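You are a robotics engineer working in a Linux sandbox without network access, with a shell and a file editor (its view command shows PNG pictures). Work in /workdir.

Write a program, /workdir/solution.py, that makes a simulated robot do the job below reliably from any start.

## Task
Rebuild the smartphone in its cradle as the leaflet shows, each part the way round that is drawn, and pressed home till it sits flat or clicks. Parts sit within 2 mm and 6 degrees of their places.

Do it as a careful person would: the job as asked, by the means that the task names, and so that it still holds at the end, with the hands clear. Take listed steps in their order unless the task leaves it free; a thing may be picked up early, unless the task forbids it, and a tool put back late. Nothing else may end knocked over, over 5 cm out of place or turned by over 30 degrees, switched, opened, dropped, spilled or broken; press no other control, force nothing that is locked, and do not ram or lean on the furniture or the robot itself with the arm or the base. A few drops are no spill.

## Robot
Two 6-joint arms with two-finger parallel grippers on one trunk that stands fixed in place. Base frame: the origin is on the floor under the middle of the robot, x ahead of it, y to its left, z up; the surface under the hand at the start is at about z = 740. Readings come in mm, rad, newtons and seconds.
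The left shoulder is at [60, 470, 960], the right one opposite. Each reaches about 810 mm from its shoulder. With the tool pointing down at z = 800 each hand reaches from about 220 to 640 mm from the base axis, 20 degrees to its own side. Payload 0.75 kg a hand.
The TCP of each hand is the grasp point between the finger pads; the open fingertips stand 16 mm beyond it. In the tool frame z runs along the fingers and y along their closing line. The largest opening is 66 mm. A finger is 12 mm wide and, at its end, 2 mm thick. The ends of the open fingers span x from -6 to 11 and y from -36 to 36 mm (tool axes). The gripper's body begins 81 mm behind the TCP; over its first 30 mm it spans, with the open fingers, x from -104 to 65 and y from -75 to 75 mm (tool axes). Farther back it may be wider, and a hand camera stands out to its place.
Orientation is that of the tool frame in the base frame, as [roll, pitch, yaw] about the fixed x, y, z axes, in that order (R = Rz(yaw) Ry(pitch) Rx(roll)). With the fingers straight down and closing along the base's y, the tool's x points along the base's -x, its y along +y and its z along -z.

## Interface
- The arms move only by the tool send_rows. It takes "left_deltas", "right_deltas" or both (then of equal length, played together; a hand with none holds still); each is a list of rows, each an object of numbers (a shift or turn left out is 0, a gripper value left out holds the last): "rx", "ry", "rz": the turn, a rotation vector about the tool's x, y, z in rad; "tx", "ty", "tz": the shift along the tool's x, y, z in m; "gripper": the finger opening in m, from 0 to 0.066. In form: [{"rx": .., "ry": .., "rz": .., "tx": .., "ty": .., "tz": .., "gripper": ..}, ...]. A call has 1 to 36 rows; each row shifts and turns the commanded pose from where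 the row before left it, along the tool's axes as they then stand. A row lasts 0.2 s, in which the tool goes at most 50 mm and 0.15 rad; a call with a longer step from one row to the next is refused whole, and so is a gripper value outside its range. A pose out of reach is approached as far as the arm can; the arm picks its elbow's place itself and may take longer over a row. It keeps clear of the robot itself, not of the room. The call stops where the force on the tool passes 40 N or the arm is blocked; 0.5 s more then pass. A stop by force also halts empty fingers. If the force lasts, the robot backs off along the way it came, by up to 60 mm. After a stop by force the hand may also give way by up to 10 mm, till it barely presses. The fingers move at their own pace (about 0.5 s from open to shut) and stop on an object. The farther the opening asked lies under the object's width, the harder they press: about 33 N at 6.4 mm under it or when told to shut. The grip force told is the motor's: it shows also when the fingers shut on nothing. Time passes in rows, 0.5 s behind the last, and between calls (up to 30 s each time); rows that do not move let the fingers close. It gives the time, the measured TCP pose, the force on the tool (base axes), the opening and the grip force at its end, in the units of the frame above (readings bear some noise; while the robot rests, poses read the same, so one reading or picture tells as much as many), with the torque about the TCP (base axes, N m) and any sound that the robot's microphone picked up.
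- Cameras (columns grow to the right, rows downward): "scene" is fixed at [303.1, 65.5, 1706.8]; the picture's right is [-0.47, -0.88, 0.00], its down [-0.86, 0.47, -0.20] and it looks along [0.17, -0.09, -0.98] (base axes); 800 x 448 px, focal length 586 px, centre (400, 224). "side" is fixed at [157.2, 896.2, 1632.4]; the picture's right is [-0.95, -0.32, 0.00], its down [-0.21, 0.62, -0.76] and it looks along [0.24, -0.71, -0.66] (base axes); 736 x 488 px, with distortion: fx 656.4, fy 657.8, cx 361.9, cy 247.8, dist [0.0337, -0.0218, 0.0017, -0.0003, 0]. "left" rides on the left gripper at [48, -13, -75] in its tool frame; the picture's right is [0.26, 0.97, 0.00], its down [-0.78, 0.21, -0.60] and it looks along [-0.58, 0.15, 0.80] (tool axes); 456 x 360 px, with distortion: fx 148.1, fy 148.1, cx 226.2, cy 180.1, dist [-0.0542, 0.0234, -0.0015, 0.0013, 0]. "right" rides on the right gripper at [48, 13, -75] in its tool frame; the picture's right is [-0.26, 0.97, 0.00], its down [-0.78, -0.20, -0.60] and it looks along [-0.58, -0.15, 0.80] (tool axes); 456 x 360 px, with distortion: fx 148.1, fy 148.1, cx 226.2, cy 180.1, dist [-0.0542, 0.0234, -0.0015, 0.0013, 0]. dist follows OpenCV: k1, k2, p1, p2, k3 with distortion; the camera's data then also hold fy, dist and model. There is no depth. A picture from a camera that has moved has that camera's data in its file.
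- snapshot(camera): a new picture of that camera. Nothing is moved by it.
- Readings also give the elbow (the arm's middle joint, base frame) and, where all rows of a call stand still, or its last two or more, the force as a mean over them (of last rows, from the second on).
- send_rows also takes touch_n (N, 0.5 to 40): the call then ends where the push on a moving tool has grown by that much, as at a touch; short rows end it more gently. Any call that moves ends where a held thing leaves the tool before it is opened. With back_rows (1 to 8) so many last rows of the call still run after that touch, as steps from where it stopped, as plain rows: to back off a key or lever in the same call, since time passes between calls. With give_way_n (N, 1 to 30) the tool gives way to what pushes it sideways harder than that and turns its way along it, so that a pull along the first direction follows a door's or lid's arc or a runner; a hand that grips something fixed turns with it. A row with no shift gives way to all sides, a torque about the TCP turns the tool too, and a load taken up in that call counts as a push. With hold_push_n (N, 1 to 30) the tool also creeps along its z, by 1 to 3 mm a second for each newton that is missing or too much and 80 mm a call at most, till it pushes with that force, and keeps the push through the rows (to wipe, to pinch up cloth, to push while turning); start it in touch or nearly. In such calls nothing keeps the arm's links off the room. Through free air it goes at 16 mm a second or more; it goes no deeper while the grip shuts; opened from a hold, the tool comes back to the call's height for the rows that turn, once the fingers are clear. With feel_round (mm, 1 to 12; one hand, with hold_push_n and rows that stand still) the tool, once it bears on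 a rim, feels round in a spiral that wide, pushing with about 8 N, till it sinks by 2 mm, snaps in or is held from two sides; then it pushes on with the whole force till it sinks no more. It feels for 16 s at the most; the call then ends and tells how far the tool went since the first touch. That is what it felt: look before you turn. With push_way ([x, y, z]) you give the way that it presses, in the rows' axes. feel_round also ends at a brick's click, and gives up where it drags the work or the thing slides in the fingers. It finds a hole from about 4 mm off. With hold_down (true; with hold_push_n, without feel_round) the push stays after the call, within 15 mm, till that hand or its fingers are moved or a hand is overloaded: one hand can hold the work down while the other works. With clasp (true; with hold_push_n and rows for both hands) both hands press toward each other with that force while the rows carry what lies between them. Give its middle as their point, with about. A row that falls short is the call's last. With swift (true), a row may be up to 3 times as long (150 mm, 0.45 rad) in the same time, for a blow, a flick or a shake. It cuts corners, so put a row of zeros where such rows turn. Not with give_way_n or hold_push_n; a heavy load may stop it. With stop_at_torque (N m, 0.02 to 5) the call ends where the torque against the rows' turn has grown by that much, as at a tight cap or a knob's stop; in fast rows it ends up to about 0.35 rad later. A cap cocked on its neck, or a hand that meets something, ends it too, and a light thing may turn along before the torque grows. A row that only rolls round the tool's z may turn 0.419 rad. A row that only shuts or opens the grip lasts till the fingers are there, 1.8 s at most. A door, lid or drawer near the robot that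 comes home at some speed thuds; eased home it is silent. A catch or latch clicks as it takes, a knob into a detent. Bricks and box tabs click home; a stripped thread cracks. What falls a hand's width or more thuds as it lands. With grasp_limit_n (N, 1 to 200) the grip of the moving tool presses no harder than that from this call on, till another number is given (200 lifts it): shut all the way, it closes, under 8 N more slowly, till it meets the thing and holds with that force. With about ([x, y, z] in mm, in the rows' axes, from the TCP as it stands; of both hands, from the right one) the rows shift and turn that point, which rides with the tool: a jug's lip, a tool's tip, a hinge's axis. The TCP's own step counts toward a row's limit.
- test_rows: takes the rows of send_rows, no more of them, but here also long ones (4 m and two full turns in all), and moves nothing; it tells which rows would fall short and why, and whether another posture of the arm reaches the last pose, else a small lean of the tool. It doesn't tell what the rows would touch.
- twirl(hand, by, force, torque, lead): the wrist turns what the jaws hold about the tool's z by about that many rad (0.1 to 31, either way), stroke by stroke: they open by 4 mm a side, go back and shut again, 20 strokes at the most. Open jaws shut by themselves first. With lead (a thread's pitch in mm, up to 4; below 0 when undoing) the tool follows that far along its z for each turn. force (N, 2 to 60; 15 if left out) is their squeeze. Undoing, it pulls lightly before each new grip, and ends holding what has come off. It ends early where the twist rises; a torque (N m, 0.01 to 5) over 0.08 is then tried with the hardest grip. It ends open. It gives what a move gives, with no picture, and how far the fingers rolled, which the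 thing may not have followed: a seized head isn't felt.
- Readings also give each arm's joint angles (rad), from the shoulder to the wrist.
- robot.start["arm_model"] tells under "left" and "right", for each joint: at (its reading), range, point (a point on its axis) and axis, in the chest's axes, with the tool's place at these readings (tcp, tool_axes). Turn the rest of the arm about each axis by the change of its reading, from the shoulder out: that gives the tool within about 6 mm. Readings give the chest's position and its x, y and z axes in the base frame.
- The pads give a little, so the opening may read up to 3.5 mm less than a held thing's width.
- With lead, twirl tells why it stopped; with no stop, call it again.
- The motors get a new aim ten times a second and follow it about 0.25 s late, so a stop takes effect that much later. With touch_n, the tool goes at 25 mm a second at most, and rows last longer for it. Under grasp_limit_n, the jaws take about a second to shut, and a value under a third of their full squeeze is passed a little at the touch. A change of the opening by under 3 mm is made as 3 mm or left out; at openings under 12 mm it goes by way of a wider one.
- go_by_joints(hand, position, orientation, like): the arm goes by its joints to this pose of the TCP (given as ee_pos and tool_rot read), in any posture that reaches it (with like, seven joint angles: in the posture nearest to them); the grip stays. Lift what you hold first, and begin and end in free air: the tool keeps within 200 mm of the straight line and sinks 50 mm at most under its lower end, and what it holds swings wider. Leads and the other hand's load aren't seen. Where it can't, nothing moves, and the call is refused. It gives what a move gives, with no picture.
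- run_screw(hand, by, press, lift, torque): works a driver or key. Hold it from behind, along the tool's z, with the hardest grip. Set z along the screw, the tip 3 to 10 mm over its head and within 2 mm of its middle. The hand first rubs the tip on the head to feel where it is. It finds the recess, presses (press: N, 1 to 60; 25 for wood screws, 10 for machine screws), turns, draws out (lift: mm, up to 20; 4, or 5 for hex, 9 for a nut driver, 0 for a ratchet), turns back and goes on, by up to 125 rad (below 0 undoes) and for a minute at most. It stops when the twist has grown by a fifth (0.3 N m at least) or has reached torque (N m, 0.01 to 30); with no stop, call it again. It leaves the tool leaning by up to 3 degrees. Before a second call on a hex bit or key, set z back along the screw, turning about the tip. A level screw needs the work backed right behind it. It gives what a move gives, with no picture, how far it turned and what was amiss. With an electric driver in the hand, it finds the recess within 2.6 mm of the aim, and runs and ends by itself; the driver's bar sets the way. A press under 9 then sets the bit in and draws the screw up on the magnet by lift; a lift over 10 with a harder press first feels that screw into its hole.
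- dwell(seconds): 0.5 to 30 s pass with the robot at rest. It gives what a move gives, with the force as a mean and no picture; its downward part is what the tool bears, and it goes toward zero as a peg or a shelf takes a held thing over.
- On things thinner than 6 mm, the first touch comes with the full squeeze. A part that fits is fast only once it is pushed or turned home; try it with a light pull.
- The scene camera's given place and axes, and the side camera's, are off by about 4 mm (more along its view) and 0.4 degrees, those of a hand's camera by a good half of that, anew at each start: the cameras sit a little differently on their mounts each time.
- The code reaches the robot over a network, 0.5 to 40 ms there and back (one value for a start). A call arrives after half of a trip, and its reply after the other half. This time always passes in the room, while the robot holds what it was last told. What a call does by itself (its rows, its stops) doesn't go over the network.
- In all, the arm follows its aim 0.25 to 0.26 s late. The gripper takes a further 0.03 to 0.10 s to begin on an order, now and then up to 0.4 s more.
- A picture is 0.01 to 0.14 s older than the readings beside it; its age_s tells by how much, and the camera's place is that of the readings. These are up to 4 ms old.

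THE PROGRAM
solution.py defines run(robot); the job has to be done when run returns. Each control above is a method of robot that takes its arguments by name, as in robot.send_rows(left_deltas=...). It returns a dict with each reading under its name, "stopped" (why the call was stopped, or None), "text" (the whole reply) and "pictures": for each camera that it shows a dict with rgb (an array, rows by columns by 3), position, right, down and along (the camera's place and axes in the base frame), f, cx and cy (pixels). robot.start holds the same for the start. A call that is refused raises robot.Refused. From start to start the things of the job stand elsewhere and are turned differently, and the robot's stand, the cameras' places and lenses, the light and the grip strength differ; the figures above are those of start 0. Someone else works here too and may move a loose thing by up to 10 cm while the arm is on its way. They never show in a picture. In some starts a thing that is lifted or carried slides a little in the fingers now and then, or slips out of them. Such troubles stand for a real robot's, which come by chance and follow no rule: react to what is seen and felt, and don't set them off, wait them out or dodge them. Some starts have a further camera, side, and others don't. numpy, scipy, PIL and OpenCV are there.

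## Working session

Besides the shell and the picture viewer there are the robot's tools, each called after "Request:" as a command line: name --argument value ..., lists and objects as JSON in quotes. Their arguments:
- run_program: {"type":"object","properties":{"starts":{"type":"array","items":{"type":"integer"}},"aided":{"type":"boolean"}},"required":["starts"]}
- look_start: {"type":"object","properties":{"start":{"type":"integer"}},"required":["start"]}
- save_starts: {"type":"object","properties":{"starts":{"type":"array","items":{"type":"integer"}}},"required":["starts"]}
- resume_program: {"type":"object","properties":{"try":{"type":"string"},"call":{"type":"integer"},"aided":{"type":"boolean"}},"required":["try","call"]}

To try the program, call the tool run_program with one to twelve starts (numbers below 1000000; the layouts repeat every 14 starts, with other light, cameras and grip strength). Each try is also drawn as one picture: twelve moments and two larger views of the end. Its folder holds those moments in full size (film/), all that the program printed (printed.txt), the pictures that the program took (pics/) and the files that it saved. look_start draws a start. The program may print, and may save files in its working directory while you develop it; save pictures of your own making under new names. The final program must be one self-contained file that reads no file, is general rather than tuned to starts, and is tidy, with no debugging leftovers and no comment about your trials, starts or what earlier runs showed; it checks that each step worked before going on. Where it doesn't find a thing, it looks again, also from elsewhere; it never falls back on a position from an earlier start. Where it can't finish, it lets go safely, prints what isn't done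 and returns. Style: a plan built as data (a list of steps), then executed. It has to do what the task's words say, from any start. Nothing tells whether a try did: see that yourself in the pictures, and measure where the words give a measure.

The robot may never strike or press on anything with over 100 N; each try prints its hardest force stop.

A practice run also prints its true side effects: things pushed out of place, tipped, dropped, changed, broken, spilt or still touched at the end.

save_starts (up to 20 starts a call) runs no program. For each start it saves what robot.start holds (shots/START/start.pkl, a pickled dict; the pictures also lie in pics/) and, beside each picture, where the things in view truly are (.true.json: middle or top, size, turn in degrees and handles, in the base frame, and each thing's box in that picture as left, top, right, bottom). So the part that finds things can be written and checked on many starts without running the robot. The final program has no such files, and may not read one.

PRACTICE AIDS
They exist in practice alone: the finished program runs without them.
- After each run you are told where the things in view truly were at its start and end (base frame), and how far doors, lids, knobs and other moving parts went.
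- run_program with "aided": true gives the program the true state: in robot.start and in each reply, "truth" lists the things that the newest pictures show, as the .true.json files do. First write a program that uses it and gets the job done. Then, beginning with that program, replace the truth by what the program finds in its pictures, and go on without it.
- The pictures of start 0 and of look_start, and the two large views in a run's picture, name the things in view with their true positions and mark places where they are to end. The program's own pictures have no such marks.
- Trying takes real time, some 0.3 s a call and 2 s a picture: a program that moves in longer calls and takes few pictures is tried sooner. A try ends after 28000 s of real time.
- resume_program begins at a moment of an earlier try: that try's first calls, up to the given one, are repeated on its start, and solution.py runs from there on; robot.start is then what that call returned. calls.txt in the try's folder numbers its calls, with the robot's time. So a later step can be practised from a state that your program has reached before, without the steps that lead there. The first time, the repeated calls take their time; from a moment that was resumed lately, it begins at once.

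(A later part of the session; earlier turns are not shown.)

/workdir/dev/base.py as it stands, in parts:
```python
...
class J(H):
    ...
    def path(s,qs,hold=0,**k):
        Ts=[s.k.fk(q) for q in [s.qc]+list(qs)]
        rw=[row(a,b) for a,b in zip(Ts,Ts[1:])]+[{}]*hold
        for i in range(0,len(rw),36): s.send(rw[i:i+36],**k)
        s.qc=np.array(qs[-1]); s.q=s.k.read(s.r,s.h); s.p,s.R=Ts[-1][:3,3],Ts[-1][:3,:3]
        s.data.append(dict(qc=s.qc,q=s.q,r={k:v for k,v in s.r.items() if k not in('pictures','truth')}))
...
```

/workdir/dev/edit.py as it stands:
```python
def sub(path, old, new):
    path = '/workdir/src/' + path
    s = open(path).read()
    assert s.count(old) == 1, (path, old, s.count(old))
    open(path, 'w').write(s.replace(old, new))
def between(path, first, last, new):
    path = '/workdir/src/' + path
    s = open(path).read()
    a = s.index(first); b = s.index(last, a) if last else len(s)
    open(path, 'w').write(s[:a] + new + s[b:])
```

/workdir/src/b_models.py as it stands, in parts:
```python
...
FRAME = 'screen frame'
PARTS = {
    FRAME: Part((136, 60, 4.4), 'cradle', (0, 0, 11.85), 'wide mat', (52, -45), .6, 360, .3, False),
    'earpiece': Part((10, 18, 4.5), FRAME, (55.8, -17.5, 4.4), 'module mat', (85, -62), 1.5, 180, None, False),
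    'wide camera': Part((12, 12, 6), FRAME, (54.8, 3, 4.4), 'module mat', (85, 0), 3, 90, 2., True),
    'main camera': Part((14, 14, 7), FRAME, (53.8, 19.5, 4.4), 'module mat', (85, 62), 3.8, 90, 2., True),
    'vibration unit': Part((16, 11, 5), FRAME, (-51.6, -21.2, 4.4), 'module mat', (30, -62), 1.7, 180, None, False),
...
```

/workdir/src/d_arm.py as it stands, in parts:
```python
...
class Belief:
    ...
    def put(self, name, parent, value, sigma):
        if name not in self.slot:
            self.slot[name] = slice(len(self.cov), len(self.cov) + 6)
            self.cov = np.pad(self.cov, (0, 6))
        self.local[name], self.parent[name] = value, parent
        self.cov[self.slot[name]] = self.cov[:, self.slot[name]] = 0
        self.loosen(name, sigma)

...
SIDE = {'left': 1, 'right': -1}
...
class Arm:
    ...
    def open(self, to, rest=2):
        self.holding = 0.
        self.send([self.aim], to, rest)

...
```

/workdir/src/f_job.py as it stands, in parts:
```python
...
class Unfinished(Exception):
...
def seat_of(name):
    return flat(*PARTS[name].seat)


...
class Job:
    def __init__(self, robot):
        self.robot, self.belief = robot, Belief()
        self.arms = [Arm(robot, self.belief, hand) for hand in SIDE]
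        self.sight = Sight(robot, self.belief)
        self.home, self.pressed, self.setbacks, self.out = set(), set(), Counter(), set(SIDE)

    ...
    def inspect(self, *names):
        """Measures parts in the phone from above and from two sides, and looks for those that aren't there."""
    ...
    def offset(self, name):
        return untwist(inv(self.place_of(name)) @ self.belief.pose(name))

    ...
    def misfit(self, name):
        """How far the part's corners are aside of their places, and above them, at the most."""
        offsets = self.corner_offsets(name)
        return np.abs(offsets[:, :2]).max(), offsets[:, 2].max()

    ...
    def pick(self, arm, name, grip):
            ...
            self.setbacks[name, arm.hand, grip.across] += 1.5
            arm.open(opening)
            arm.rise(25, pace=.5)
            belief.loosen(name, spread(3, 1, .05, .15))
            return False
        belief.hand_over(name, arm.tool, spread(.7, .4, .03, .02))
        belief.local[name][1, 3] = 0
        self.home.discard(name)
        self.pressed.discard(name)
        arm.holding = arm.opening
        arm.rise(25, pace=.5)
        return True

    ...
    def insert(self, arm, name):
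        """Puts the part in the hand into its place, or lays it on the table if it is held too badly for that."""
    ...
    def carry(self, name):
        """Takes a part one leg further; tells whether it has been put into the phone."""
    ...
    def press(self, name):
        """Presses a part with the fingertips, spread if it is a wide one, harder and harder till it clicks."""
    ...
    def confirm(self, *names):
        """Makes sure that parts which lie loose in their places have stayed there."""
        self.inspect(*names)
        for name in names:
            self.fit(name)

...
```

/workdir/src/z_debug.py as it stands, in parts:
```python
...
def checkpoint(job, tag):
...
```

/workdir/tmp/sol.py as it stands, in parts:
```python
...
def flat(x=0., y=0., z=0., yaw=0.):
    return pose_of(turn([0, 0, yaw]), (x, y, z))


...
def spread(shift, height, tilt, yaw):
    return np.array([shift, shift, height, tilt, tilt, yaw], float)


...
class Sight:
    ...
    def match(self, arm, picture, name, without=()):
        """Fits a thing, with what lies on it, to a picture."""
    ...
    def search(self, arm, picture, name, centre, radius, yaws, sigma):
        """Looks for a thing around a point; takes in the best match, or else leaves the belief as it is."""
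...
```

```bash
cd /workdir && sed -n 420,520p src/f_job.py; cat src/d_arm.py
```

```text
    def press(self, name):
        """Presses a part with the fingertips, spread if it is a wide one, harder and harder till it clicks."""
        part = PARTS[name]

        def touch(arm, lean):
            top = apply(self.belief.pose(name), (0, 0, part.size[2]))
            away = top - SHOULDER[arm.hand]
            return flat(*top) @ leaning(np.arctan2(away[1], away[0]) + .35 * SIDE[arm.hand], lean)

        arm, lean = min(product(self.arms, np.radians([30, 36, 42])),
                        key=lambda c: max(c[0].angles_for(touch(*c))[1], 1.02) + .1 * c[1] - .03 * (c[0].hand in self.out))
        T = touch(arm, lean)
        self.go(arm, raised(T, 10), opening=.4 * part.size[1] if part.size[1] > 50 else 0)
        arm.settle(raised(T, 2), .8, 1.2, rise=6, tries=4)
        arm.clicked = False
        arm.run_in(raised(T, -1), rise=6, learn=0)
        touching, down = arm.aim, arm.bracing(DOWN)
        for force in (6, 11, 16, 22, 27) if part.clicks else (6, 10):
            ran = arm.send([touching + force * down], rest=2)
            note(f'   push {force}', apply(T, TIP) - arm.tip(), 'F', arm.force, 'aim1 %.3f' % arm.aim[1], arm.clicked)  #D
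            if arm.clicked or not ran:
                break
        if ran:
            arm.send([touching], rest=0)
        arm.rise(16, pace=.5)
        note('  PRESSED', name, force, arm.clicked, level=0)  #D
        self.jolted(part.host)
        self.pressed.add(name)

    # ---------------------------------------------------------------- steps

    def fit(self, name):
        """Carries and presses a part till the pictures show it home."""
        clicks, presses = PARTS[name].clicks, 0
        for _ in range(14):
            aside, above = self.misfit(name)
            if aside < 1.2 and above < (2 if name == FRAME else 1.) and (name in self.pressed or not clicks):
                self.home.add(name)
                return
            if aside < (1.6 if clicks else .8) and above < 3.5 and presses < 1 + clicks:
                self.press(name)
                self.inspect(name)
                presses += 1
            elif self.carry(name):
                self.inspect(name)
                checkpoint(self, 'placed ' + name)  #D
                presses = 0
        self.home.discard(name)
        raise Unfinished(f'the {name} could not be fitted')

    def fit_row(self, *names):
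        """Fits parts that lie side by side, the hardest to reach first, so that the hand needn't lean over a neighbour."""
        def distance(name):
            return min(np.linalg.norm(self.place_of(name)[:3, 3] - shoulder) for shoulder in SHOULDER.values())

        for name in sorted(names, key=distance, reverse=True):
            if name not in self.home:
                self.fit(name)
                checkpoint(self, 'done ' + name)  #D

    def confirm(self, *names):
        """Makes sure that parts which lie loose in their places have stayed there."""
        self.inspect(*names)
        for name in names:
            self.fit(name)

    def withdraw(self):
        """Puts down what a hand still holds, and takes both hands away."""
        for arm in self.arms:
            for name in self.held_by(arm):
                self.set_down(arm, name)
            self.park(arm)


PLAN = [
    (Job.survey,),
    (Job.fit_row, FRAME),
    (Job.fit_row, 'earpiece', 'wide camera', 'main camera'),
    (Job.confirm, 'earpiece'),
    (Job.fit_row, 'vibration unit', 'charging socket', 'loudspeaker'),
    (Job.confirm, 'vibration unit', 'loudspeaker'),
    (Job.fit_row, 'main board'),
    (Job.fit_row, 'card reader', 'chip shield'),
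    (Job.confirm, 'main board'),
    (Job.fit_row, 'battery'),
    (Job.confirm, 'vibration unit', 'loudspeaker'),
    (Job.fit_row, 'speaker cover', 'board cover'),
    (Job.confirm, 'earpiece', 'battery'),
    (Job.fit_row, 'back cover'),
]


def run(robot):
    job = Job(robot)
    try:
        for action, *names in PLAN:
            action(job, *names)
    except (Unfinished, robot.Refused) as trouble:
        print(f'Stopped: {trouble}. Not fitted:', ', '.join(name for name in PARTS if name not in job.home))
    job.withdraw()
# ------------------------------------------------------------------------------------------------ belief

class Belief:
    """A Kalman filter over the arms' joint offsets and the poses of things, each relative to its parent."""

    def __init__(self):
        self.local, self.parent, self.slot, self.readings = {}, {}, {}, {}
        self.cov = np.zeros((0, 0))

    def put(self, name, parent, value, sigma):
        if name not in self.slot:
            self.slot[name] = slice(len(self.cov), len(self.cov) + 6)
            self.cov = np.pad(self.cov, (0, 6))
        self.local[name], self.parent[name] = value, parent
        self.cov[self.slot[name]] = self.cov[:, self.slot[name]] = 0
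        self.loosen(name, sigma)

    def loosen(self, name, sigma):
        self.cov[self.slot[name], self.slot[name]] += np.diag(np.square(sigma))

    def fade(self, name, keep, sigma):
        self.local[name] = twist(keep * untwist(self.local[name]))
        self.cov[self.slot[name]] *= keep
        self.cov[:, self.slot[name]] *= keep
        self.loosen(name, sigma * np.sqrt(1 - keep ** 2))

    def locate(self, name, seen_from=None):
        """A pose, and how it changes with the state, in its own axes."""
        T, J = np.eye(4), np.zeros((6, len(self.cov)))
        if name is not None:
            local, own = self.local[name], np.eye(6)
            if name in self.readings:
                remainder, angles = self.readings[name]
                local, own = forward(angles + self.local[name])
                local = remainder @ local
            T, J = self.locate(self.parent[name])
            T, J = T @ local, adjoint(inv(local)) @ J
            J[:, self.slot[name]] += own
        if seen_from is not None:
            origin, K = self.locate(seen_from)
            T = inv(origin) @ T
            J = J - adjoint(inv(T)) @ K
        return T, J

    def pose(self, name, seen_from=None):
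        return self.locate(name, seen_from)[0]

    def hand_over(self, name, parent, sigma):
        T, J = self.locate(name, parent)
        self.cov[self.slot[name]] = J @ self.cov
        self.cov[:, self.slot[name]] = self.cov @ J.T
        self.local[name], self.parent[name] = T, parent
        self.loosen(name, sigma)

    def learn(self, J, prior, shift, information):
        """Takes in that the quantity J, expected within the covariance prior, is best estimated as shift."""
        gain = self.cov @ J.T @ np.linalg.inv(prior)
        step = gain @ shift
        self.cov -= gain @ (prior - np.linalg.inv(np.linalg.inv(prior) + information)) @ gain.T
        self.cov = (self.cov + self.cov.T) / 2
        for name, slot in self.slot.items():
            self.local[name] = self.local[name] + step[slot] if name in self.readings else self.local[name] @ twist(step[slot])

    def family(self, name, without=()):
        children = [child for child, parent in self.parent.items() if parent == name and child not in without]
        return [name] + [member for child in children for member in self.family(child, without)]


# ------------------------------------------------------------------------------------------------ arms

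SIDE = {'left': 1, 'right': -1}
SHOULDER = {hand: np.array([60., 470. * side, 960.]) for hand, side in SIDE.items()}
LINKS = [(0, 0, 0), (0, 0, 0), (59.55, 0, 300), (300, 0, 0), (0, 0, 0), (0, 0, 0)]
AXES = np.eye(3)[[2, 1, 1, 0, 1, 0]]
WRIST_TO_TOOL = pose_of([[0, 0, 1], [0, 1, 0], [-1, 0, 0]], (199.7, 0, 0))
JOINT_STOPS = np.array([(-3.05, -1.8, .25, -3.05, -1.8, -3.04), (3.05, 1.215, 3.1, 3.05, 2.19, 3.04)])
WORKING_RANGE = np.array([(-2.5, -1.5, .5, -2.2, .2, -2.9), (2.5, 1.175, 2.7, 2.2, 2.05, 2.9)])
FRICTION = np.array([7, 16, 11, 4, 4, 5]) * 1e-3
STIFFNESS = np.array([75, 200, 170, 23, 28, 10]) * 1e3
WOBBLE = spread(.5, .5, .005, .005)
TIP = np.array([3.5, 0, 16.6])
HAND_OUTLINE = np.array([(x, side * y, z) for x, y, z in ((-104, 35, -96), (65, 40, -81), (0, 75, -81), (3.5, 36, 16.6))
                         for side in (-1, 1)])


def forward(angles):
    """The tool's pose from the shoulder at these joint angles, and its Jacobian in the tool's own axes."""
    T, points, axes = np.eye(4), [], []
    for angle, axis, link in zip(angles - (0, 0, np.pi / 2, 0, 0, 0), AXES, LINKS):
        T = T @ pose_of(turn(axis * angle), link)
        points.append(T[:3, 3])
        axes.append(T[:3, :3] @ axis)
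    T = T @ WRIST_TO_TOOL
    return T, np.hstack([np.cross(axes, T[:3, 3] - points) @ T[:3, :3], axes @ T[:3, :3]]).T


def backward(T):
    """Joint angles (elbow up, wrist bent down) for a tool pose; out of reach, the elbow comes out too straight."""
    wrist = T @ inv(WRIST_TO_TOOL)
    x, y, z = wrist[:3, 3]
    upper, fore, crook = np.hypot(*LINKS[2][::2]), LINKS[3][0], np.arctan2(*LINKS[2][::2])
    bend = np.arccos(np.clip((x * x + y * y + z * z - upper ** 2 - fore ** 2) / (2 * upper * fore), -1, 1))
    waist = np.arctan2(y, x)
    shoulder = np.arctan2(np.hypot(x, y), z) - np.arctan2(fore * np.sin(bend), upper + fore * np.cos(bend)) - crook
    R = (turn([0, 0, waist]) @ turn([0, shoulder + bend + crook - np.pi / 2, 0])).T @ wrist[:3, :3]
    return np.array([waist, shoulder, bend + crook,
                     np.arctan2(R[1, 0], -R[2, 0]), np.arccos(np.clip(R[0, 0], -1, 1)), np.arctan2(R[0, 1], R[0, 2])])


def tip_jacobian(angles):
    tool, J = forward(angles)
    return tool[:3, :3] @ (adjoint(pose_of(None, -TIP)) @ J)[:3]


def leaning(heading, lean, height=0.):
    """The tool's pose when the fingers point toward heading, lean from the plumb line and end at this height."""
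    R = turn([0, 0, heading]) @ turn([0, -lean, 0]) @ np.diag([1., -1, -1])
    point = TIP - (5 * np.clip(lean / .4, -1, 1), 0, 0)
    lowest = min(R[2] @ (TIP + (x, 0, 0) - point) for x in (-6, 6))
    return pose_of(R, (0, 0, height - lowest) - R @ point)


def row_between(A, B):
    step = untwist(inv(A) @ B) * (1e-3, 1e-3, 1e-3, 1, 1, 1)
    return dict(zip(('tx', 'ty', 'tz', 'rx', 'ry', 'rz'), map(float, step)))


class Dropped(Exception):
    pass


class Arm:
    """Leads one soft arm by the aims of its joints, allowing for their friction and for the sag it has met."""

    def __init__(self, robot, belief, hand):
        self.robot, self.belief, self.hand = robot, belief, hand
        self.base, self.joints, self.tool, self.camera = (f'{hand} {what}' for what in ('base', 'joints', 'tool', 'camera'))
        self.sag, self.read, self.blur, self.clicked, self.holding = np.zeros(6), None, .7, False, 0.
        belief.put(self.base, None, pose_of(None, SHOULDER[hand]), spread(5, .5, .0005, .001))
        belief.put(self.joints, self.base, np.zeros(6), [.012, .008, .008, .05, .05, .05])
        belief.put(self.tool, self.joints, np.eye(4), WOBBLE)
        self.take(robot.start)
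        self.aim = self.angles
        mount = inv(self.read) @ Picture(robot.start['pictures'][hand]).pose
        belief.put(self.camera, self.tool, mount, spread(2.2, 2.2, .006, .006))

    def take(self, reply):
        """Takes in the readings of a reply."""
        def told(what):
            return np.array(reply[f'{self.hand}_{what}'], float)

        read = pose_of(Rotation.from_euler('xyz', told('tool_rot')).as_matrix(), told('ee_pos'))
        if self.read is not None:
            moved = untwist(inv(self.read) @ read) * (1, 1, 1, 200, 200, 200)
            self.belief.fade(self.tool, np.exp(-np.linalg.norm(moved) / 200), WOBBLE)
        mirror = np.array([-1, 1, 1, -1, 1, -1]) if self.hand == 'left' else 1
        self.read, self.angles, self.opening = read, told('joint angles')[[0, 1, 3, 4, 5, 6]] * mirror, float(told('grip_width'))
        self.belief.readings[self.joints] = pose_of(None, -SHOULDER[self.hand]) @ read @ inv(forward(self.angles)[0]), self.angles
        self.clicked |= any(word in str(reply.get('heard')) for word in ('snap', 'click'))
        self.force, self.time, self.reply = told('wrist_force'), reply['time_s'], {k: v for k, v in reply.items() if k not in ('pictures', 'truth', 'arm_model')}  #D
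        news = [l for l in reply['text'].split('\n') if l and not l.startswith(('left_', 'right_', 'time_s', 'chest', 'truth')) and 'joints allow' not in l and 'stops so far' not in l]  #D
        if news and reply is not self.robot.start: note('NEWS', self.time, news)  #D

    def pose(self):
        return self.belief.pose(self.tool)

    def tip(self):
        return apply(self.pose(), TIP)

    def angles_for(self, T):
        """The joint readings at which the tool truly has this pose."""
        local = self.belief.local
        return backward(inv(local[self.base]) @ T @ inv(local[self.tool])) - local[self.joints]

    def pose_at(self, angles):
        local = self.belief.local
        return local[self.base] @ forward(angles + local[self.joints])[0] @ local[self.tool]

    def reaches(self, T, spare=0.):
        angles = self.angles_for(T)
        return bool(np.all((angles > WORKING_RANGE[0] + spare) & (angles < WORKING_RANGE[1] - spare)))

    def works_at(self, T, spare=0.):
        """Tells whether the hand can come down onto a pose from above."""
        return self.reaches(T, spare) and self.reaches(raised(T, 40), spare)

    def call(self, rows, **options):
        reply = self.robot.send_rows(**{self.hand + '_deltas': rows}, **options)
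        self.take(reply)
        ran = not reply['stopped'] and 'out of reach' not in reply['text']
        if not ran:
            self.aim = self.angles
        if self.holding and ('left the tool' in reply['text'] or self.opening < self.holding - 3):
            self.holding = 0.
            raise Dropped
        return ran

    def send(self, aims, opening=None, rest=1, pace=1., **options):
        """Leads the joints' aim through these angles; tells whether all of it ran."""
        legs = []
        for aim in np.clip(aims, *JOINT_STOPS):
            start, count, excess = legs[-1][1] if legs else self.aim, 1, 1
            while excess >= 1:
                count = int(np.ceil(count * excess))
                stops = [start + (aim - start) * i / count for i in range(count + 1)]
                poses = [forward(angles)[0] for angles in stops]
                steps = np.array([untwist(inv(A) @ B) for A, B in zip(poses, poses[1:])]).reshape(-1, 2, 3)
                excess = (np.linalg.norm(steps, axis=2) / (48, .145)).max() / pace
            legs += zip(map(row_between, poses, poses[1:]), stops[1:])
        if opening is not None:
            legs[0][0]['gripper'] = float(np.clip(opening / 1000, 0, .066))
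        legs += [({}, legs[-1][1])] * rest
        for first in range(0, len(legs), 36):
            rows, stops = zip(*legs[first:first + 36])
            self.aim = stops[-1]
            if not self.call(list(rows), **options):
                return False
        return True

    def through(self, path):
        """The aims that lead the joints through these angles against their weight and friction."""
        return [now + self.sag + FRICTION * np.clip((now - before) / .004, -1, 1) for before, now in zip([self.angles] + path, path)]

    def bracing(self, force):
        """What the aims must lie ahead of the joints for the fingertips to push with this force."""
        return np.dot(force, tip_jacobian(self.angles)) / STIFFNESS

    def lead(self, T, force):
        """Leads the tool a short way to a pose while the fingertips push with a force."""
        step = self.angles_for(T) - self.angles
        self.send([aim + self.bracing(force) for aim in self.through([self.angles + step * share for share in (.3, .7, 1)])], rest=2)

    def open(self, to, rest=2):
        self.holding = 0.
        self.send([self.aim], to, rest)

    def shut(self, force):
        self.send([self.aim], 0, rest=7, grasp_limit_n=force)

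    def rise(self, by, **options):
        T = self.pose()
        self.send(self.through([self.angles_for(raised(T, by * share)) for share in (.15, .4, 1)]), **options)

    def way_to(self, T, ceiling, load=()):
        """Joint angles that lead up, over and down to a pose, with the hand and its load above a height in between."""
        outline = np.vstack([HAND_OUTLINE, *load])

        def lifted(pose):
            return self.angles_for(raised(pose, max(ceiling - apply(pose, outline)[:, 2].min(), 0)))

        first, last = lifted(self.pose()), lifted(T)
        count = int(np.abs(last - first).max() / .27) + 1
        return [lifted(self.pose_at(first + (last - first) * i / count)) for i in range(count + 1)]

    def run_in(self, T, rise=8., way=(), learn=1., **options):
        """Comes down onto a pose with every joint turning its set way, so that friction holds each back alike each time.

        Returns by how much the fingertips missed it."""
        goal = self.angles_for(T)
        J, wrist = tip_jacobian(goal), np.array([.016 * np.sign(goal[3]), .016, .012])
        run = np.r_[np.linalg.solve(J[:, :3], (0, 0, -rise) - J[:, 3:] @ wrist), wrist]
        ran = self.send(self.through([*way] + [goal - share * run for share in (1, .7, .35, 0)]), **options)
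        miss = apply(T, TIP) - self.tip()
        if ran and self.reaches(T, -.03):
            J = forward(self.angles + self.belief.local[self.joints])[1]
            share = learn if len(way) or np.linalg.norm(miss) < 3.5 else learn / 3
            self.sag = np.clip(self.sag + share * np.linalg.solve(J, untwist(inv(self.pose()) @ T)), -.05, .05)
        note(f'   run t={self.time} miss', miss, T[:3, :3] @ untwist(inv(self.pose()) @ T)[3:] * 1e3, 'F', self.force, 'sag', (self.sag * 1e3).round(), 'q', self.angles, level=2)  #D
        return miss

    def settle(self, T, aside, height, rise=8., tries=10):
        """Runs in till the fingertips are within these distances of a pose, allowing a little more each time."""
        for i in range(tries):
            miss = self.run_in(T, rise, learn=.4 if i else .7) / (1 + .08 * i)
            if np.hypot(*miss[:2]) < aside and abs(miss[2]) < height:
                return True
        return False
```

```bash
cd /workdir && cat src/e_sight.py src/z_debug.py tmp/sum.py dev/edit.py build.py
```

```text
# ------------------------------------------------------------------------------------------------ sight

WORK_DEPTH = 690.


def tones(colours):
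    """Colours in terms in which a change of the light is a mere shift."""
    bright = np.maximum(colours[..., :1], 0)
    return np.concatenate([.5 * np.log((bright + 30) / 200), 2 * colours[..., 1:] / (bright + 50)], -1)


class Sight:
    """Measures and finds things in the pictures of the hand cameras."""

    def __init__(self, robot, belief):
        self.robot, self.belief = robot, belief

    def bodies(self, names, seen_from=None):
        return [(SHAPES[name], self.belief.pose(name, seen_from)) for name in names]

    def others(self, but):
        return [name for name in self.belief.local if name in SHAPES and name not in but]

    def fingers(self, arm):
        return finger_shape(arm.opening), self.belief.pose(arm.tool, arm.camera)

    def picture(self, arm):
        taken = self.robot.snapshot(camera=arm.hand)['pictures'][arm.hand]
        log_picture(self, arm, taken)  #D
        return Picture(taken, arm.blur)

    def match(self, arm, picture, name, without=()):
        """Fits a thing, with what lies on it, to a picture."""
        T, J = self.belief.locate(name, arm.camera)
        prior = J @ self.belief.cov @ J.T + np.diag(np.square(spread(.06, .1, .001, .001)))
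        names = [] if name == arm.tool else self.belief.family(name, without)
        still = self.bodies(self.others(names), arm.camera) + [(TABLE, self.belief.pose(None, arm.camera))]
        moving, still = (self.bodies(names, arm.camera), still + [self.fingers(arm)]) if names else ([self.fingers(arm)], still)
        size = np.abs(moving[0][0].corners[:, :2]).max()
        doubt = np.sqrt(np.diag(prior) @ np.square([1, 1, .3, .3 * size, .3 * size, size])) * picture.focal[0] / np.linalg.norm(T[:3, 3])
        steps = (3, 1.7, 1, 1) if doubt > 2.5 else (1.7, 1, 1) if doubt > 1 else (1, 1)
        shift, information, template = align(picture, moving, still, T, prior, steps)
        return template, (J, prior, shift, information)

    def accept(self, arm, name, template, finding):
        likeness, support = template.likeness(), template.support()
        log_match(arm, name, template, finding, likeness, support)  #D
        if likeness < .55 or support < .3:
            return False
        self.belief.learn(*finding)
        if likeness > .7:
            arm.blur = float(np.sqrt(np.clip(arm.blur ** 2 + template.softer, .3, 2.5)))
        return True

    def see(self, arm, picture, name, without=()):
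        """Tells whether a thing shows where it is believed to be, and takes in its exact pose if so."""
        return self.accept(arm, name, *self.match(arm, picture, name, without))

    def relief(self, x, y, half, pitch, but):
        """A function that gives the height of the known things under points, for a square around (x, y)."""
        bodies = [(TABLE, np.eye(4))] + self.bodies(self.others(but))
        heights = from_above(bodies, x, y, half, pitch)[2]

        def height_under(points):
            cells = np.clip(np.round((np.asarray(points)[..., :2] - (x, y)) / pitch).astype(int) + len(heights) // 2, 0, len(heights) - 1)
            return heights[cells[..., 1], cells[..., 0]]
        return height_under

    def candidates(self, arm, picture, name, centre, radius, yaws, count):
        """Level poses around centre at which the picture is more like the thing's top view than like the known things."""
        family = self.belief.family(name)
        bodies, camera = self.bodies(family, name), self.belief.pose(arm.camera)
        corners = np.vstack([apply(T, shape.corners) for shape, T in bodies])
        half, plane = np.hypot(*corners[:, :2].T).max() + 1, centre[2] + .6 * corners[:, 2].max()
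        pitch = max(half / 45, .8 * (camera[2, 3] - plane) / picture.focal[0])
        paints, known, _ = from_above([(TABLE, np.eye(4))] + self.bodies(self.others(family)), *centre[:2], radius + half, pitch)
        steps = (np.arange(len(known)) - len(known) // 2) * pitch
        x, y = np.meshgrid(steps + centre[0], steps + centre[1])
        points = apply(inv(camera), np.c_[x.ravel(), y.ravel(), np.full(x.size, plane)])
        colours, inside = picture.sample(points, 1)
        hidden = grow(raster([self.fingers(arm)], -2, -2, .02, 200, 200)[0] > 0, 2)
        cells = np.clip(np.round((points[:, :2] / np.maximum(points[:, 2:], 1) + 2) / .02), 0, 199).astype(int)
        inside = (inside & ~hidden[cells[:, 1], cells[:, 0]]).reshape(x.shape) & (paints != UNKNOWN)[known] & (x < WORK_DEPTH)
        image, behind = tones(colours).reshape(*x.shape, 3), tones(np.array([colour_of(paint) for paint in paints]))[known]
        for limit in (.18, .12, .08):
            plain = inside & np.isin(paints, ('table', 'mat'))[known] & (np.linalg.norm((image - behind)[..., 1:], axis=2) < limit)
            image -= np.median((image - behind)[plain], axis=0) if plain.any() else 0

        def misfit(tone):
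            return np.float32(np.minimum(np.square(image - tone).sum(2), .08) * inside)

        strange, found = misfit(behind), []
        gains = {paint: strange - misfit(tones(colour_of(paint))) for shape, _ in bodies for paint in set(shape.paints) & set(PAINTS)}
        for yaw in yaws:
            paints, pattern, _ = from_above([(shape, flat(yaw=yaw) @ T) for shape, T in bodies], 0, 0, half, pitch)
            score = sum(cv2.matchTemplate(gains[paint], np.float32(pattern == number), cv2.TM_CCORR)
                        for number, paint in enumerate(paints) if paint in gains) / (paints != UNKNOWN)[pattern].sum()
            for _ in range(count):
                _, best, _, at = cv2.minMaxLoc(score)
                found.append((best, *(centre[:2] + (np.array(at) - len(score) // 2) * pitch), yaw))
                cv2.circle(score, at, 6, -9, -1)
        kept = []
        for score, x, y, yaw in sorted(found, reverse=True):
            if score > .002 and all(np.hypot(x - a, y - b) > 5 * pitch or np.cos(yaw - c) < .9 for a, b, c in kept):
                kept.append((x, y, yaw))
                if len(kept) <= count: note('     rough %.3f' % score, np.round([x, y, np.degrees(yaw)]), level=3)  #D
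        return [flat(x, y, centre[2], yaw) for x, y, yaw in kept[:count]]

    def search(self, arm, picture, name, centre, radius, yaws, sigma):
        """Looks for a thing around a point; takes in the best match, or else leaves the belief as it is."""
        belief, loose = self.belief, name in PARTS
        before = dict(belief.local), dict(belief.parent), belief.cov.copy()
        poses = self.candidates(arm, picture, name, np.array(centre, float), radius, yaws, 4)
        if loose:
            poses = self.resting(arm, name, poses, centre, radius)
        results = []
        for pose in poses:
            belief.put(name, None, pose, sigma)
            template, finding = self.match(arm, picture, name)
            results.append((template.likeness() + template.support(), pose, template, finding))
            note('   candidate', name, pose[:3, 3], np.degrees(yaw_of(pose)).round(), '%.2f %.2f' % (template.likeness(), template.support()), level=2)  #D
            if results[-1][0] > 1.4:
                break
        if results:
            _, pose, template, finding = max(results, key=lambda result: result[0])
            belief.put(name, None, pose, sigma)
            if template.support() > .42 and self.accept(arm, name, template, finding):
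                return True
        belief.local, belief.parent, belief.cov = before
        return False

    def resting(self, arm, name, poses, centre, radius):
        """Moves poses along the line of sight onto what lies under them, and leaves out those that other parts take up."""
        (length, width, height), eye = PARTS[name].size, self.belief.pose(arm.camera)[:3, 3]
        height_under = self.relief(*centre[:2], radius + 100, 2, self.belief.family(name))
        kept = []
        for pose in poses:
            z = np.median(height_under(apply(pose, at_height(np.vstack([rect(length * s, width * s) for s in (.1, .3, .5)]), 0))))
            x, y, _ = eye + (pose[:3, 3] - eye) * (eye[2] - z - .6 * height) / (eye[2] - pose[2, 3] - .6 * height)
            taken = [other for other in self.others([name, FRAME, 'main board']) if other in PARTS
                     and np.hypot(*(self.belief.pose(other)[:2, 3] - (x, y))) < 7]
            if z > TABLE_Z - 5 and not taken:
                kept.append(flat(x, y, z, yaw_of(pose)))
        return kept
# ---- development harness
import traceback, io
LOG, PANELS, VERBOSE, TRACE = [], [], 1, open('trace.txt', 'w') if os.path.basename(os.getcwd()) not in ('workdir', 'src') else io.StringIO()
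def note(*a, level=1):
    print(*a, file=TRACE, flush=True)
    if level <= VERBOSE: print(*a)
def log_picture(sight, arm, taken):
    b = sight.belief
    LOG.append(dict(tag=str(arm.time), cam=arm.hand, pic=taken, read=arm.reply, opening=arm.opening, blur=arm.blur, parents=dict(b.parent),
                    poses={n: b.pose(n, arm.camera) for n in b.local}, world=b.pose(arm.camera)))
    note(f'  picture {len(LOG) - 1} t={arm.time}', level=2)
def panel(tpl, scale):
    if tpl.empty: return np.zeros((20, 60, 3), np.uint8)
    B = np.linalg.inv(RGB_TO_YCC).T; h, w = tpl.size
    x, y = np.meshgrid(tpl.low[0] + tpl.pitch * np.arange(w), tpl.low[1] + tpl.pitch * np.arange(h))
    raw = tpl.picture.sample(np.c_[x.ravel(), y.ravel(), np.ones(h * w)] * 100, 1)[0].reshape(h, w, 3) @ B
    mod = tpl.palette[tpl.label] @ B; mod[tpl.at] = tpl.model @ B
    return np.hstack([cv2.resize(np.clip(a, 0, 255).astype(np.uint8)[::-1, ::-1, ::-1], None, fx=scale, fy=scale, interpolation=cv2.INTER_CUBIC) for a in (raw, mod)])
def log_match(arm, name, tpl, finding, likeness, support):
    import dbg
    J, prior, shift, information = finding
    note(f'   see {arm.hand[0]} {name:15s} like {likeness:.2f} sup {support:.2f} shift', shift[:3], (shift[3:] * 1e3).round(), 'chi %.1f' % np.sqrt(shift @ np.linalg.solve(prior, shift)), 'blur %.2f' % arm.blur,
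         level=1 if likeness < .6 or support < .35 else 2)
    if name in PARTS and (max(tpl.size) < 130 or name in ('back cover',) or likeness < .6) or likeness < .6:
        PANELS.append(dbg.label(panel(tpl, 1 if max(tpl.size) > 130 else 2), f'{len(LOG) - 1} {name[:6]} {likeness:.2f} {support:.2f}'))
class Counted:
    def __init__(self, robot, count=0): self._robot, self.count, self.start, self.Refused, self.truth = robot, count, robot.start, robot.Refused, None
    def __getattr__(self, name):
        def call(**k):
            self.count += 1
            r = getattr(self._robot, name)(**k)
            if r.get('truth'): self.truth = r['truth']
            return r
        return call
def checkpoint(job, tag):
    robot = job.robot
    state = dict(belief=vars(job.belief), arms=[{k: v for k, v in vars(a).items() if k not in ('robot', 'belief')} for a in job.arms],
                 job={k: v for k, v in vars(job).items() if k not in ('robot', 'belief', 'arms', 'sight')}, count=robot.count)
    pickle.dump(state, open(f'ck_{robot.count}.pkl', 'wb'))
    told = ''
    for t in robot.truth or []:
        if t['name'].replace('flat ', '').startswith(tag.partition(' ')[2]): told = f"truth {t['centre']} yaw {t['yaw']} tilt {t['tilt']} {t['foot_top_z']}"
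    note('CK', robot.count, tag, 't=%.0f' % max(a.time for a in job.arms), told, level=1 if tag.startswith(('held', 'placed')) else 0)
    if tag == STOP: raise KeyboardInterrupt
def restore(robot, path):
    state = pickle.load(open(path, 'rb'))
    job = Job.__new__(Job); job.robot = Counted(robot, state['count']); job.belief = Belief(); vars(job.belief).update(state['belief']); vars(job).update(state['job'])
    job.arms = []
    for d in state['arms']:
        a = Arm.__new__(Arm); vars(a).update(d, robot=job.robot, belief=job.belief); job.arms.append(a)
    job.sight = Sight(job.robot, job.belief)
    return job
def experiment(job):
    for job.step in range(getattr(job, 'step', 0), len(PLAN)):
        action, *names = PLAN[job.step]
        if action is Job.survey and 'module mat' in job.belief.local: continue
        action(job, *names)
        if action is Job.survey:
            for n in ('cradle', *MATS, 'back cover'): note(n, untwist(job.belief.pose(n)) * (1, 1, 1, 57.3, 57.3, 57.3), level=1)
            checkpoint(job, 'survey')
    job.withdraw()
    note('FINISHED', level=-1)
RESUME = STOP = None
def run(robot):
    import dbg
    t0 = time.process_time()
    job = restore(robot, RESUME) if RESUME else Job(Counted(robot))
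    try: experiment(job)
    except KeyboardInterrupt: pass
    except Exception: note(traceback.format_exc()[-700:], level=-1)
    finally:
        pickle.dump(LOG, open('log.pkl', 'wb'))
        for i in range(0, len(PANELS), 40): cv2.imwrite(f'fits{i // 40}.png', dbg.sheet(PANELS[i:i + 40]))
        note('END calls', job.robot.count, 'pictures', len(LOG), 'cpu %.0f' % (time.process_time() - t0), level=-1)
import sys,re
# compact story of a run: one line per part
for run in sys.argv[1:]:
    print('==',run); line=''
    for l in open(f'/workdir/runs/{run}/trace.txt'):
        w=l.split()
        if l.startswith('LEG'):
            m=re.match(r'LEG (.*) (left|right) cost (\S+) heading (\S+) lean (\S+) (to|tilt) \[(.*)\]',l)
            if not line: line=m[1][:9]+':'
            line+=f" {m[2][0]}{m[4]}/{m[5]}"+('>' if m[6]=='to' else 't%d'%max(map(float,m[7].split())))
        elif 'INSPECT' in l:
            m=re.search(r'INSPECT (.*) (\d) \[(.*)\] misfit \[(.*)\]',l); a,b=map(float,m[4].split())
            if not line: line='  ?'
            line+=(f" {m[1][:3]}" if line.startswith('  ?') else '')+f" ({a:.1f},{b:.1f})"+('' if m[2]=='3' else 's'+m[2])
        elif 'PRESSED' in l: line+=f" P{w[-2]}{'+' if w[-1]=='True' else '-'}"
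        elif l.startswith('CK') and ' placed ' in l and 'truth' in l:
            m=re.search(r'yaw (\S+) tilt (\d+)',l)
            if abs(float(m[1])+90)>4 or int(m[2])>0: line+=f"[y{float(m[1])+90:.0f} t{m[2]}]"
        elif l.startswith('CK') and ' done ' in l: print(line,'@'+w[1]); line=''
        elif l.startswith('CK') and ' dropped ' in l: line+=' DROP@'+w[1]
        elif l.startswith('FOUND') and line: line+=' found'
        elif l.startswith('SHIFTED'): line+=' SHIFT'
        elif l.startswith('NEWS') and 'snap' not in l and 'so far' not in l[:40]: line+=' <'+re.sub(r"NEWS \S+ \[.|(left|right) hand|in row \d+",'',l)[:34].strip()+'>'
        elif l.startswith('   shut'):
            d=float(w[-3])-float(w[-1])
            if not -2.2<d<1: line+=f' MISS{d:.0f}'
        elif l.startswith(('FINISHED','END')): line+=' '+l.strip()
        if line.startswith('  ?') and l.startswith('LEG'): pass
    print(line)
def sub(path, old, new):
    path = '/workdir/src/' + path
    s = open(path).read()
    assert s.count(old) == 1, (path, old, s.count(old))
    open(path, 'w').write(s.replace(old, new))
def between(path, first, last, new):
    path = '/workdir/src/' + path
    s = open(path).read()
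    a = s.index(first); b = s.index(last, a) if last else len(s)
    open(path, 'w').write(s[:a] + new + s[b:])
"""python3 build.py [debug] [resume=runs/X/ck_N.pkl] [stop='done battery'] [exp=file] [v=1] [out=solution.py]"""
import sys,glob,re
args=dict(a.partition('=')[::2] for a in sys.argv[1:])
files=sorted(glob.glob('/workdir/src/[a-y]_*.py'))
text='\n\n'.join(open(f).read() for f in files)
if 'debug' in args:
    text+='\n\n'+open('/workdir/src/z_debug.py').read()
    if 'resume' in args: text+=f"\nRESUME={('/workdir/'+args['resume'])!r}\n"
    if 'stop' in args: text+=f"\nSTOP={args['stop']!r}\n"
    if 'v' in args: text+=f"\nVERBOSE={args['v']}\n"
    if 'exp' in args: text+='\n'+open(args['exp']).read()
else:
    text=''.join(l for l in text.splitlines(True) if not l.rstrip().endswith('#D'))
    text=re.sub(r'\n\n\n(?=    )','\n\n',text)
open(args.get('out','/workdir/solution.py'),'w').write(text)
compile(text,'solution','exec')
```

View /workdir/start0/pics/000_scene.png

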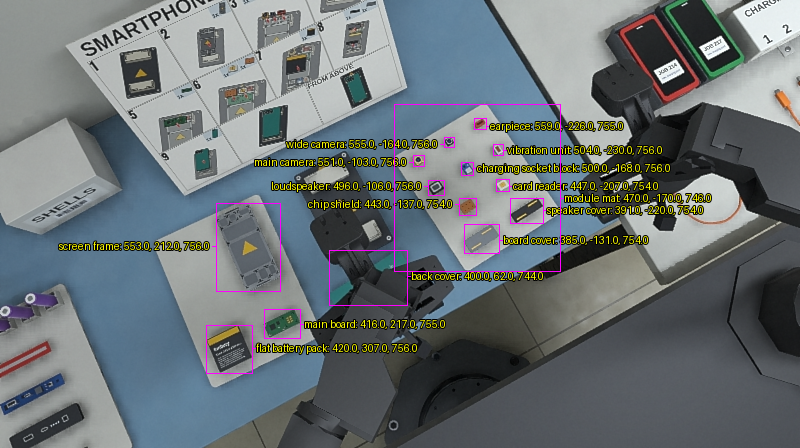

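```bash
cd /workdir && ls; ls tmp | head -100; ls runs | tail -20
```

```text
build.py
dev
pics
runs
shots
solution.py
src
start0
tmp
PG.pkl
a.png
b.png
b1.py
c.png
c1.py
c2.py
c3.py
c4.py
e1.py
e2.py
e3.py
e4.py
e5.py
f1.py
f2.pkl
f2.py
f3.pkl
f3.py
f4.py
f5.py
g0.py
g1.py
g2.py
g3.py
g4.py
ins.py
k1.pkl
k1.py
k2.py
k3.py
mont.py
o1.py
o2.py
o3.py
o4.py
o5.py
o6.py
o7.py
o8.py
p1.py
p2.py
p3.py
p4.py
part_bcov.png
part_ear.png
part_loud.png
part_main.png
part_reader.png
part_scov.png
part_shield.png
part_sock.png
part_vib.png
part_wide.png
plan.py
plan2.py
raw.py
reach.py
seated.pkl
sol.py
spy.py
src_029
src_030
sum.py
t1.py
t2.py
t3.py
t4.py
v.png
v.py
v2.py
021_start9
022_start12
022_start19
022_start3
022_start9
023_start14
024_start14
025_start14
026_start14
027_start14
028_start14
029_start14
030_start16
030_start18
030_start23
030_start31
031_start16
032_start16
033_start16
034_start16
```

```bash
cd /workdir; ls pics | head
```

```text
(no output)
```

```bash
cd /workdir
cat > tmp/ed.py <<'E'
import sys; sys.path.insert(0,'/workdir/dev')
from edit import *
sub('d_arm.py', "self.sag, self.read, self.blur, self.clicked, self.holding = np.zeros(6), None, .7, False, 0.", "self.sag, self.read, self.blur, self.clicks, self.holding = np.zeros(6), None, .7, 0, 0.")
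sub('d_arm.py', "self.clicked |= any(", "self.clicks += any(")
sub('f_job.py', "self.home, self.pressed, self.setbacks, self.out = set(), set(), Counter(), set(SIDE)", "self.home, self.setbacks, self.out = set(), Counter(), set(SIDE)")
sub('f_job.py', "        self.pressed.discard(name)\n", "")
sub('f_job.py', "        arm.clicked = False\n", "        clicks = arm.clicks\n")
sub('f_job.py', "arm.aim[1], arm.clicked)", "arm.aim[1], arm.clicks > clicks)")
sub('f_job.py', "            if arm.clicked or not ran:", "            if arm.clicks > clicks or not ran:")
sub('f_job.py', "name, force, arm.clicked, level=0)", "name, force, arm.clicks > clicks, level=0)")
sub('f_job.py', "        self.pressed.add(name)\n", "")
between('f_job.py', "    def fit(self, name):", "    def confirm(", '''    def clicks(self):
        return sum(arm.clicks for arm in self.arms)

    def fit(self, name):
        """Carries and presses a part till it has clicked, or till the pictures show it lying flat in its place."""
        part, clicks, presses = PARTS[name], self.clicks(), 0
        for _ in range(16):
            (aside, above), (x, y, *_, yaw) = self.misfit(name), self.offset(name)
            down = aside < 1.1 and above < (1.6 if name == FRAME else 1.)
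            if (self.clicks() > clicks and np.hypot(x, y) < 4 or down and presses > 1) if part.clicks else down:
                self.belief.put(name, part.host, seat_of(name) @ flat(x, y, 0, yaw), spread(.15, .1, .002, .2 / max(part.size)))
                self.home.add(name)
                checkpoint(self, 'done ' + name)  #D
                return
            if aside < (2.2 if part.clicks else .8) and above < 4 and abs(yaw) < .07 and presses < 1 + part.clicks:
                self.press(name)
                self.inspect(name)
                presses += 1
            elif self.carry(name):
                self.inspect(name)
                checkpoint(self, 'placed ' + name)  #D
                presses = 0
        self.home.discard(name)
        raise Unfinished(f'the {name} could not be fitted')

''')
between('f_job.py', "PLAN = [", "def run(", '''PLAN = [
    (Job.survey,),
    (Job.fit, FRAME),
    (Job.fit, 'earpiece'),
    (Job.fit, 'wide camera'),
    (Job.fit, 'main camera'),
    (Job.confirm, 'earpiece'),
    (Job.fit, 'vibration unit'),
    (Job.fit, 'loudspeaker'),
    (Job.fit, 'charging socket'),
    (Job.confirm, 'vibration unit', 'loudspeaker'),
    (Job.fit, 'main board'),
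    (Job.fit, 'card reader'),
    (Job.fit, 'chip shield'),
    (Job.confirm, 'main board'),
    (Job.fit, 'battery'),
    (Job.confirm, 'vibration unit', 'loudspeaker'),
    (Job.fit, 'speaker cover'),
    (Job.fit, 'board cover'),
    (Job.confirm, 'earpiece', 'battery'),
    (Job.fit, 'back cover'),
]


''')
E
python3 tmp/ed.py && cat > tmp/sum.py <<'E'
import sys,re
# compact story of a run: one line per part
for run in sys.argv[1:]:
    print('==',run); line=''
    for l in open(f'/workdir/runs/{run}/trace.txt'):
        w=l.split()
        if l.startswith('LEG'):
            m=re.match(r'LEG (.*) (left|right) cost (\S+) heading (\S+) lean (\S+) (to|tilt) \[(.*)\]',l)
            if not line: line=m[1][:9]+':'
            line+=f" {m[2][0]}{m[4]}/{m[5]}"+('>' if m[6]=='to' else 't%d'%max(map(float,m[7].split())))
        elif 'INSPECT' in l:
            m=re.search(r'INSPECT (.*) (\d) \[(.*)\] misfit \[(.*)\]',l); a,b=map(float,m[4].split())
            if not line: line='  ?'
            line+=(f" {m[1][:3]}" if line.startswith('  ?') else '')+f" ({a:.1f},{b:.1f})"+('' if m[2]=='3' else 's'+m[2])
        elif 'DRAWN' in l:
            a=max(map(float,re.search(r'worst \[(.*)\]',l)[1].split())); line+=f" D{a:.1f}"+('' if ' True ' in l else '?')
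        elif 'HOVER' in l:
            m=re.search(r'(\d+) lift (\S+)',l); line+=f" H{m[1]}/{m[2]}"
        elif 'PRESSED' in l: line+=f" P{w[-2]}{'+' if w[-1]=='True' else '-'}"
        elif l.startswith('CK') and ' placed ' in l and 'truth' in l:
            m=re.search(r'yaw (\S+) tilt (\d+)',l)
            if abs(float(m[1])+90)>4 or int(m[2])>0: line+=f"[y{float(m[1])+90:.0f} t{m[2]}]"
        elif l.startswith('CK') and ' done ' in l:
            if line and not (line.startswith('  ?') and all(float(a)<1.1 and float(b)<1 for a,b in re.findall(r'\((\S+),([^)]+)\)',line))): print(line,'@'+w[1])
            line=''
        elif l.startswith('CK') and ' dropped ' in l: line+=' DROP@'+w[1]
        elif l.startswith('FOUND') and line: line+=' found'
        elif l.startswith('SHIFTED'): line+=' SHIFT'
        elif l.startswith('NEWS') and 'snap' not in l and 'so far' not in l[:40]: line+=' <'+re.sub(r"NEWS \S+ \[.|(left|right) hand|in row \d+",'',l)[:34].strip()+'>'
        elif l.startswith('   shut'):
            d=float(w[-3])-float(w[-1])
            if not -2.2<d<1: line+=f' MISS{d:.0f}'
        elif l.startswith(('FINISHED','END')): line+=' '+l.strip()
    print(line)
E
python3 build.py debug v=-1
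```

```text
(no output)
```

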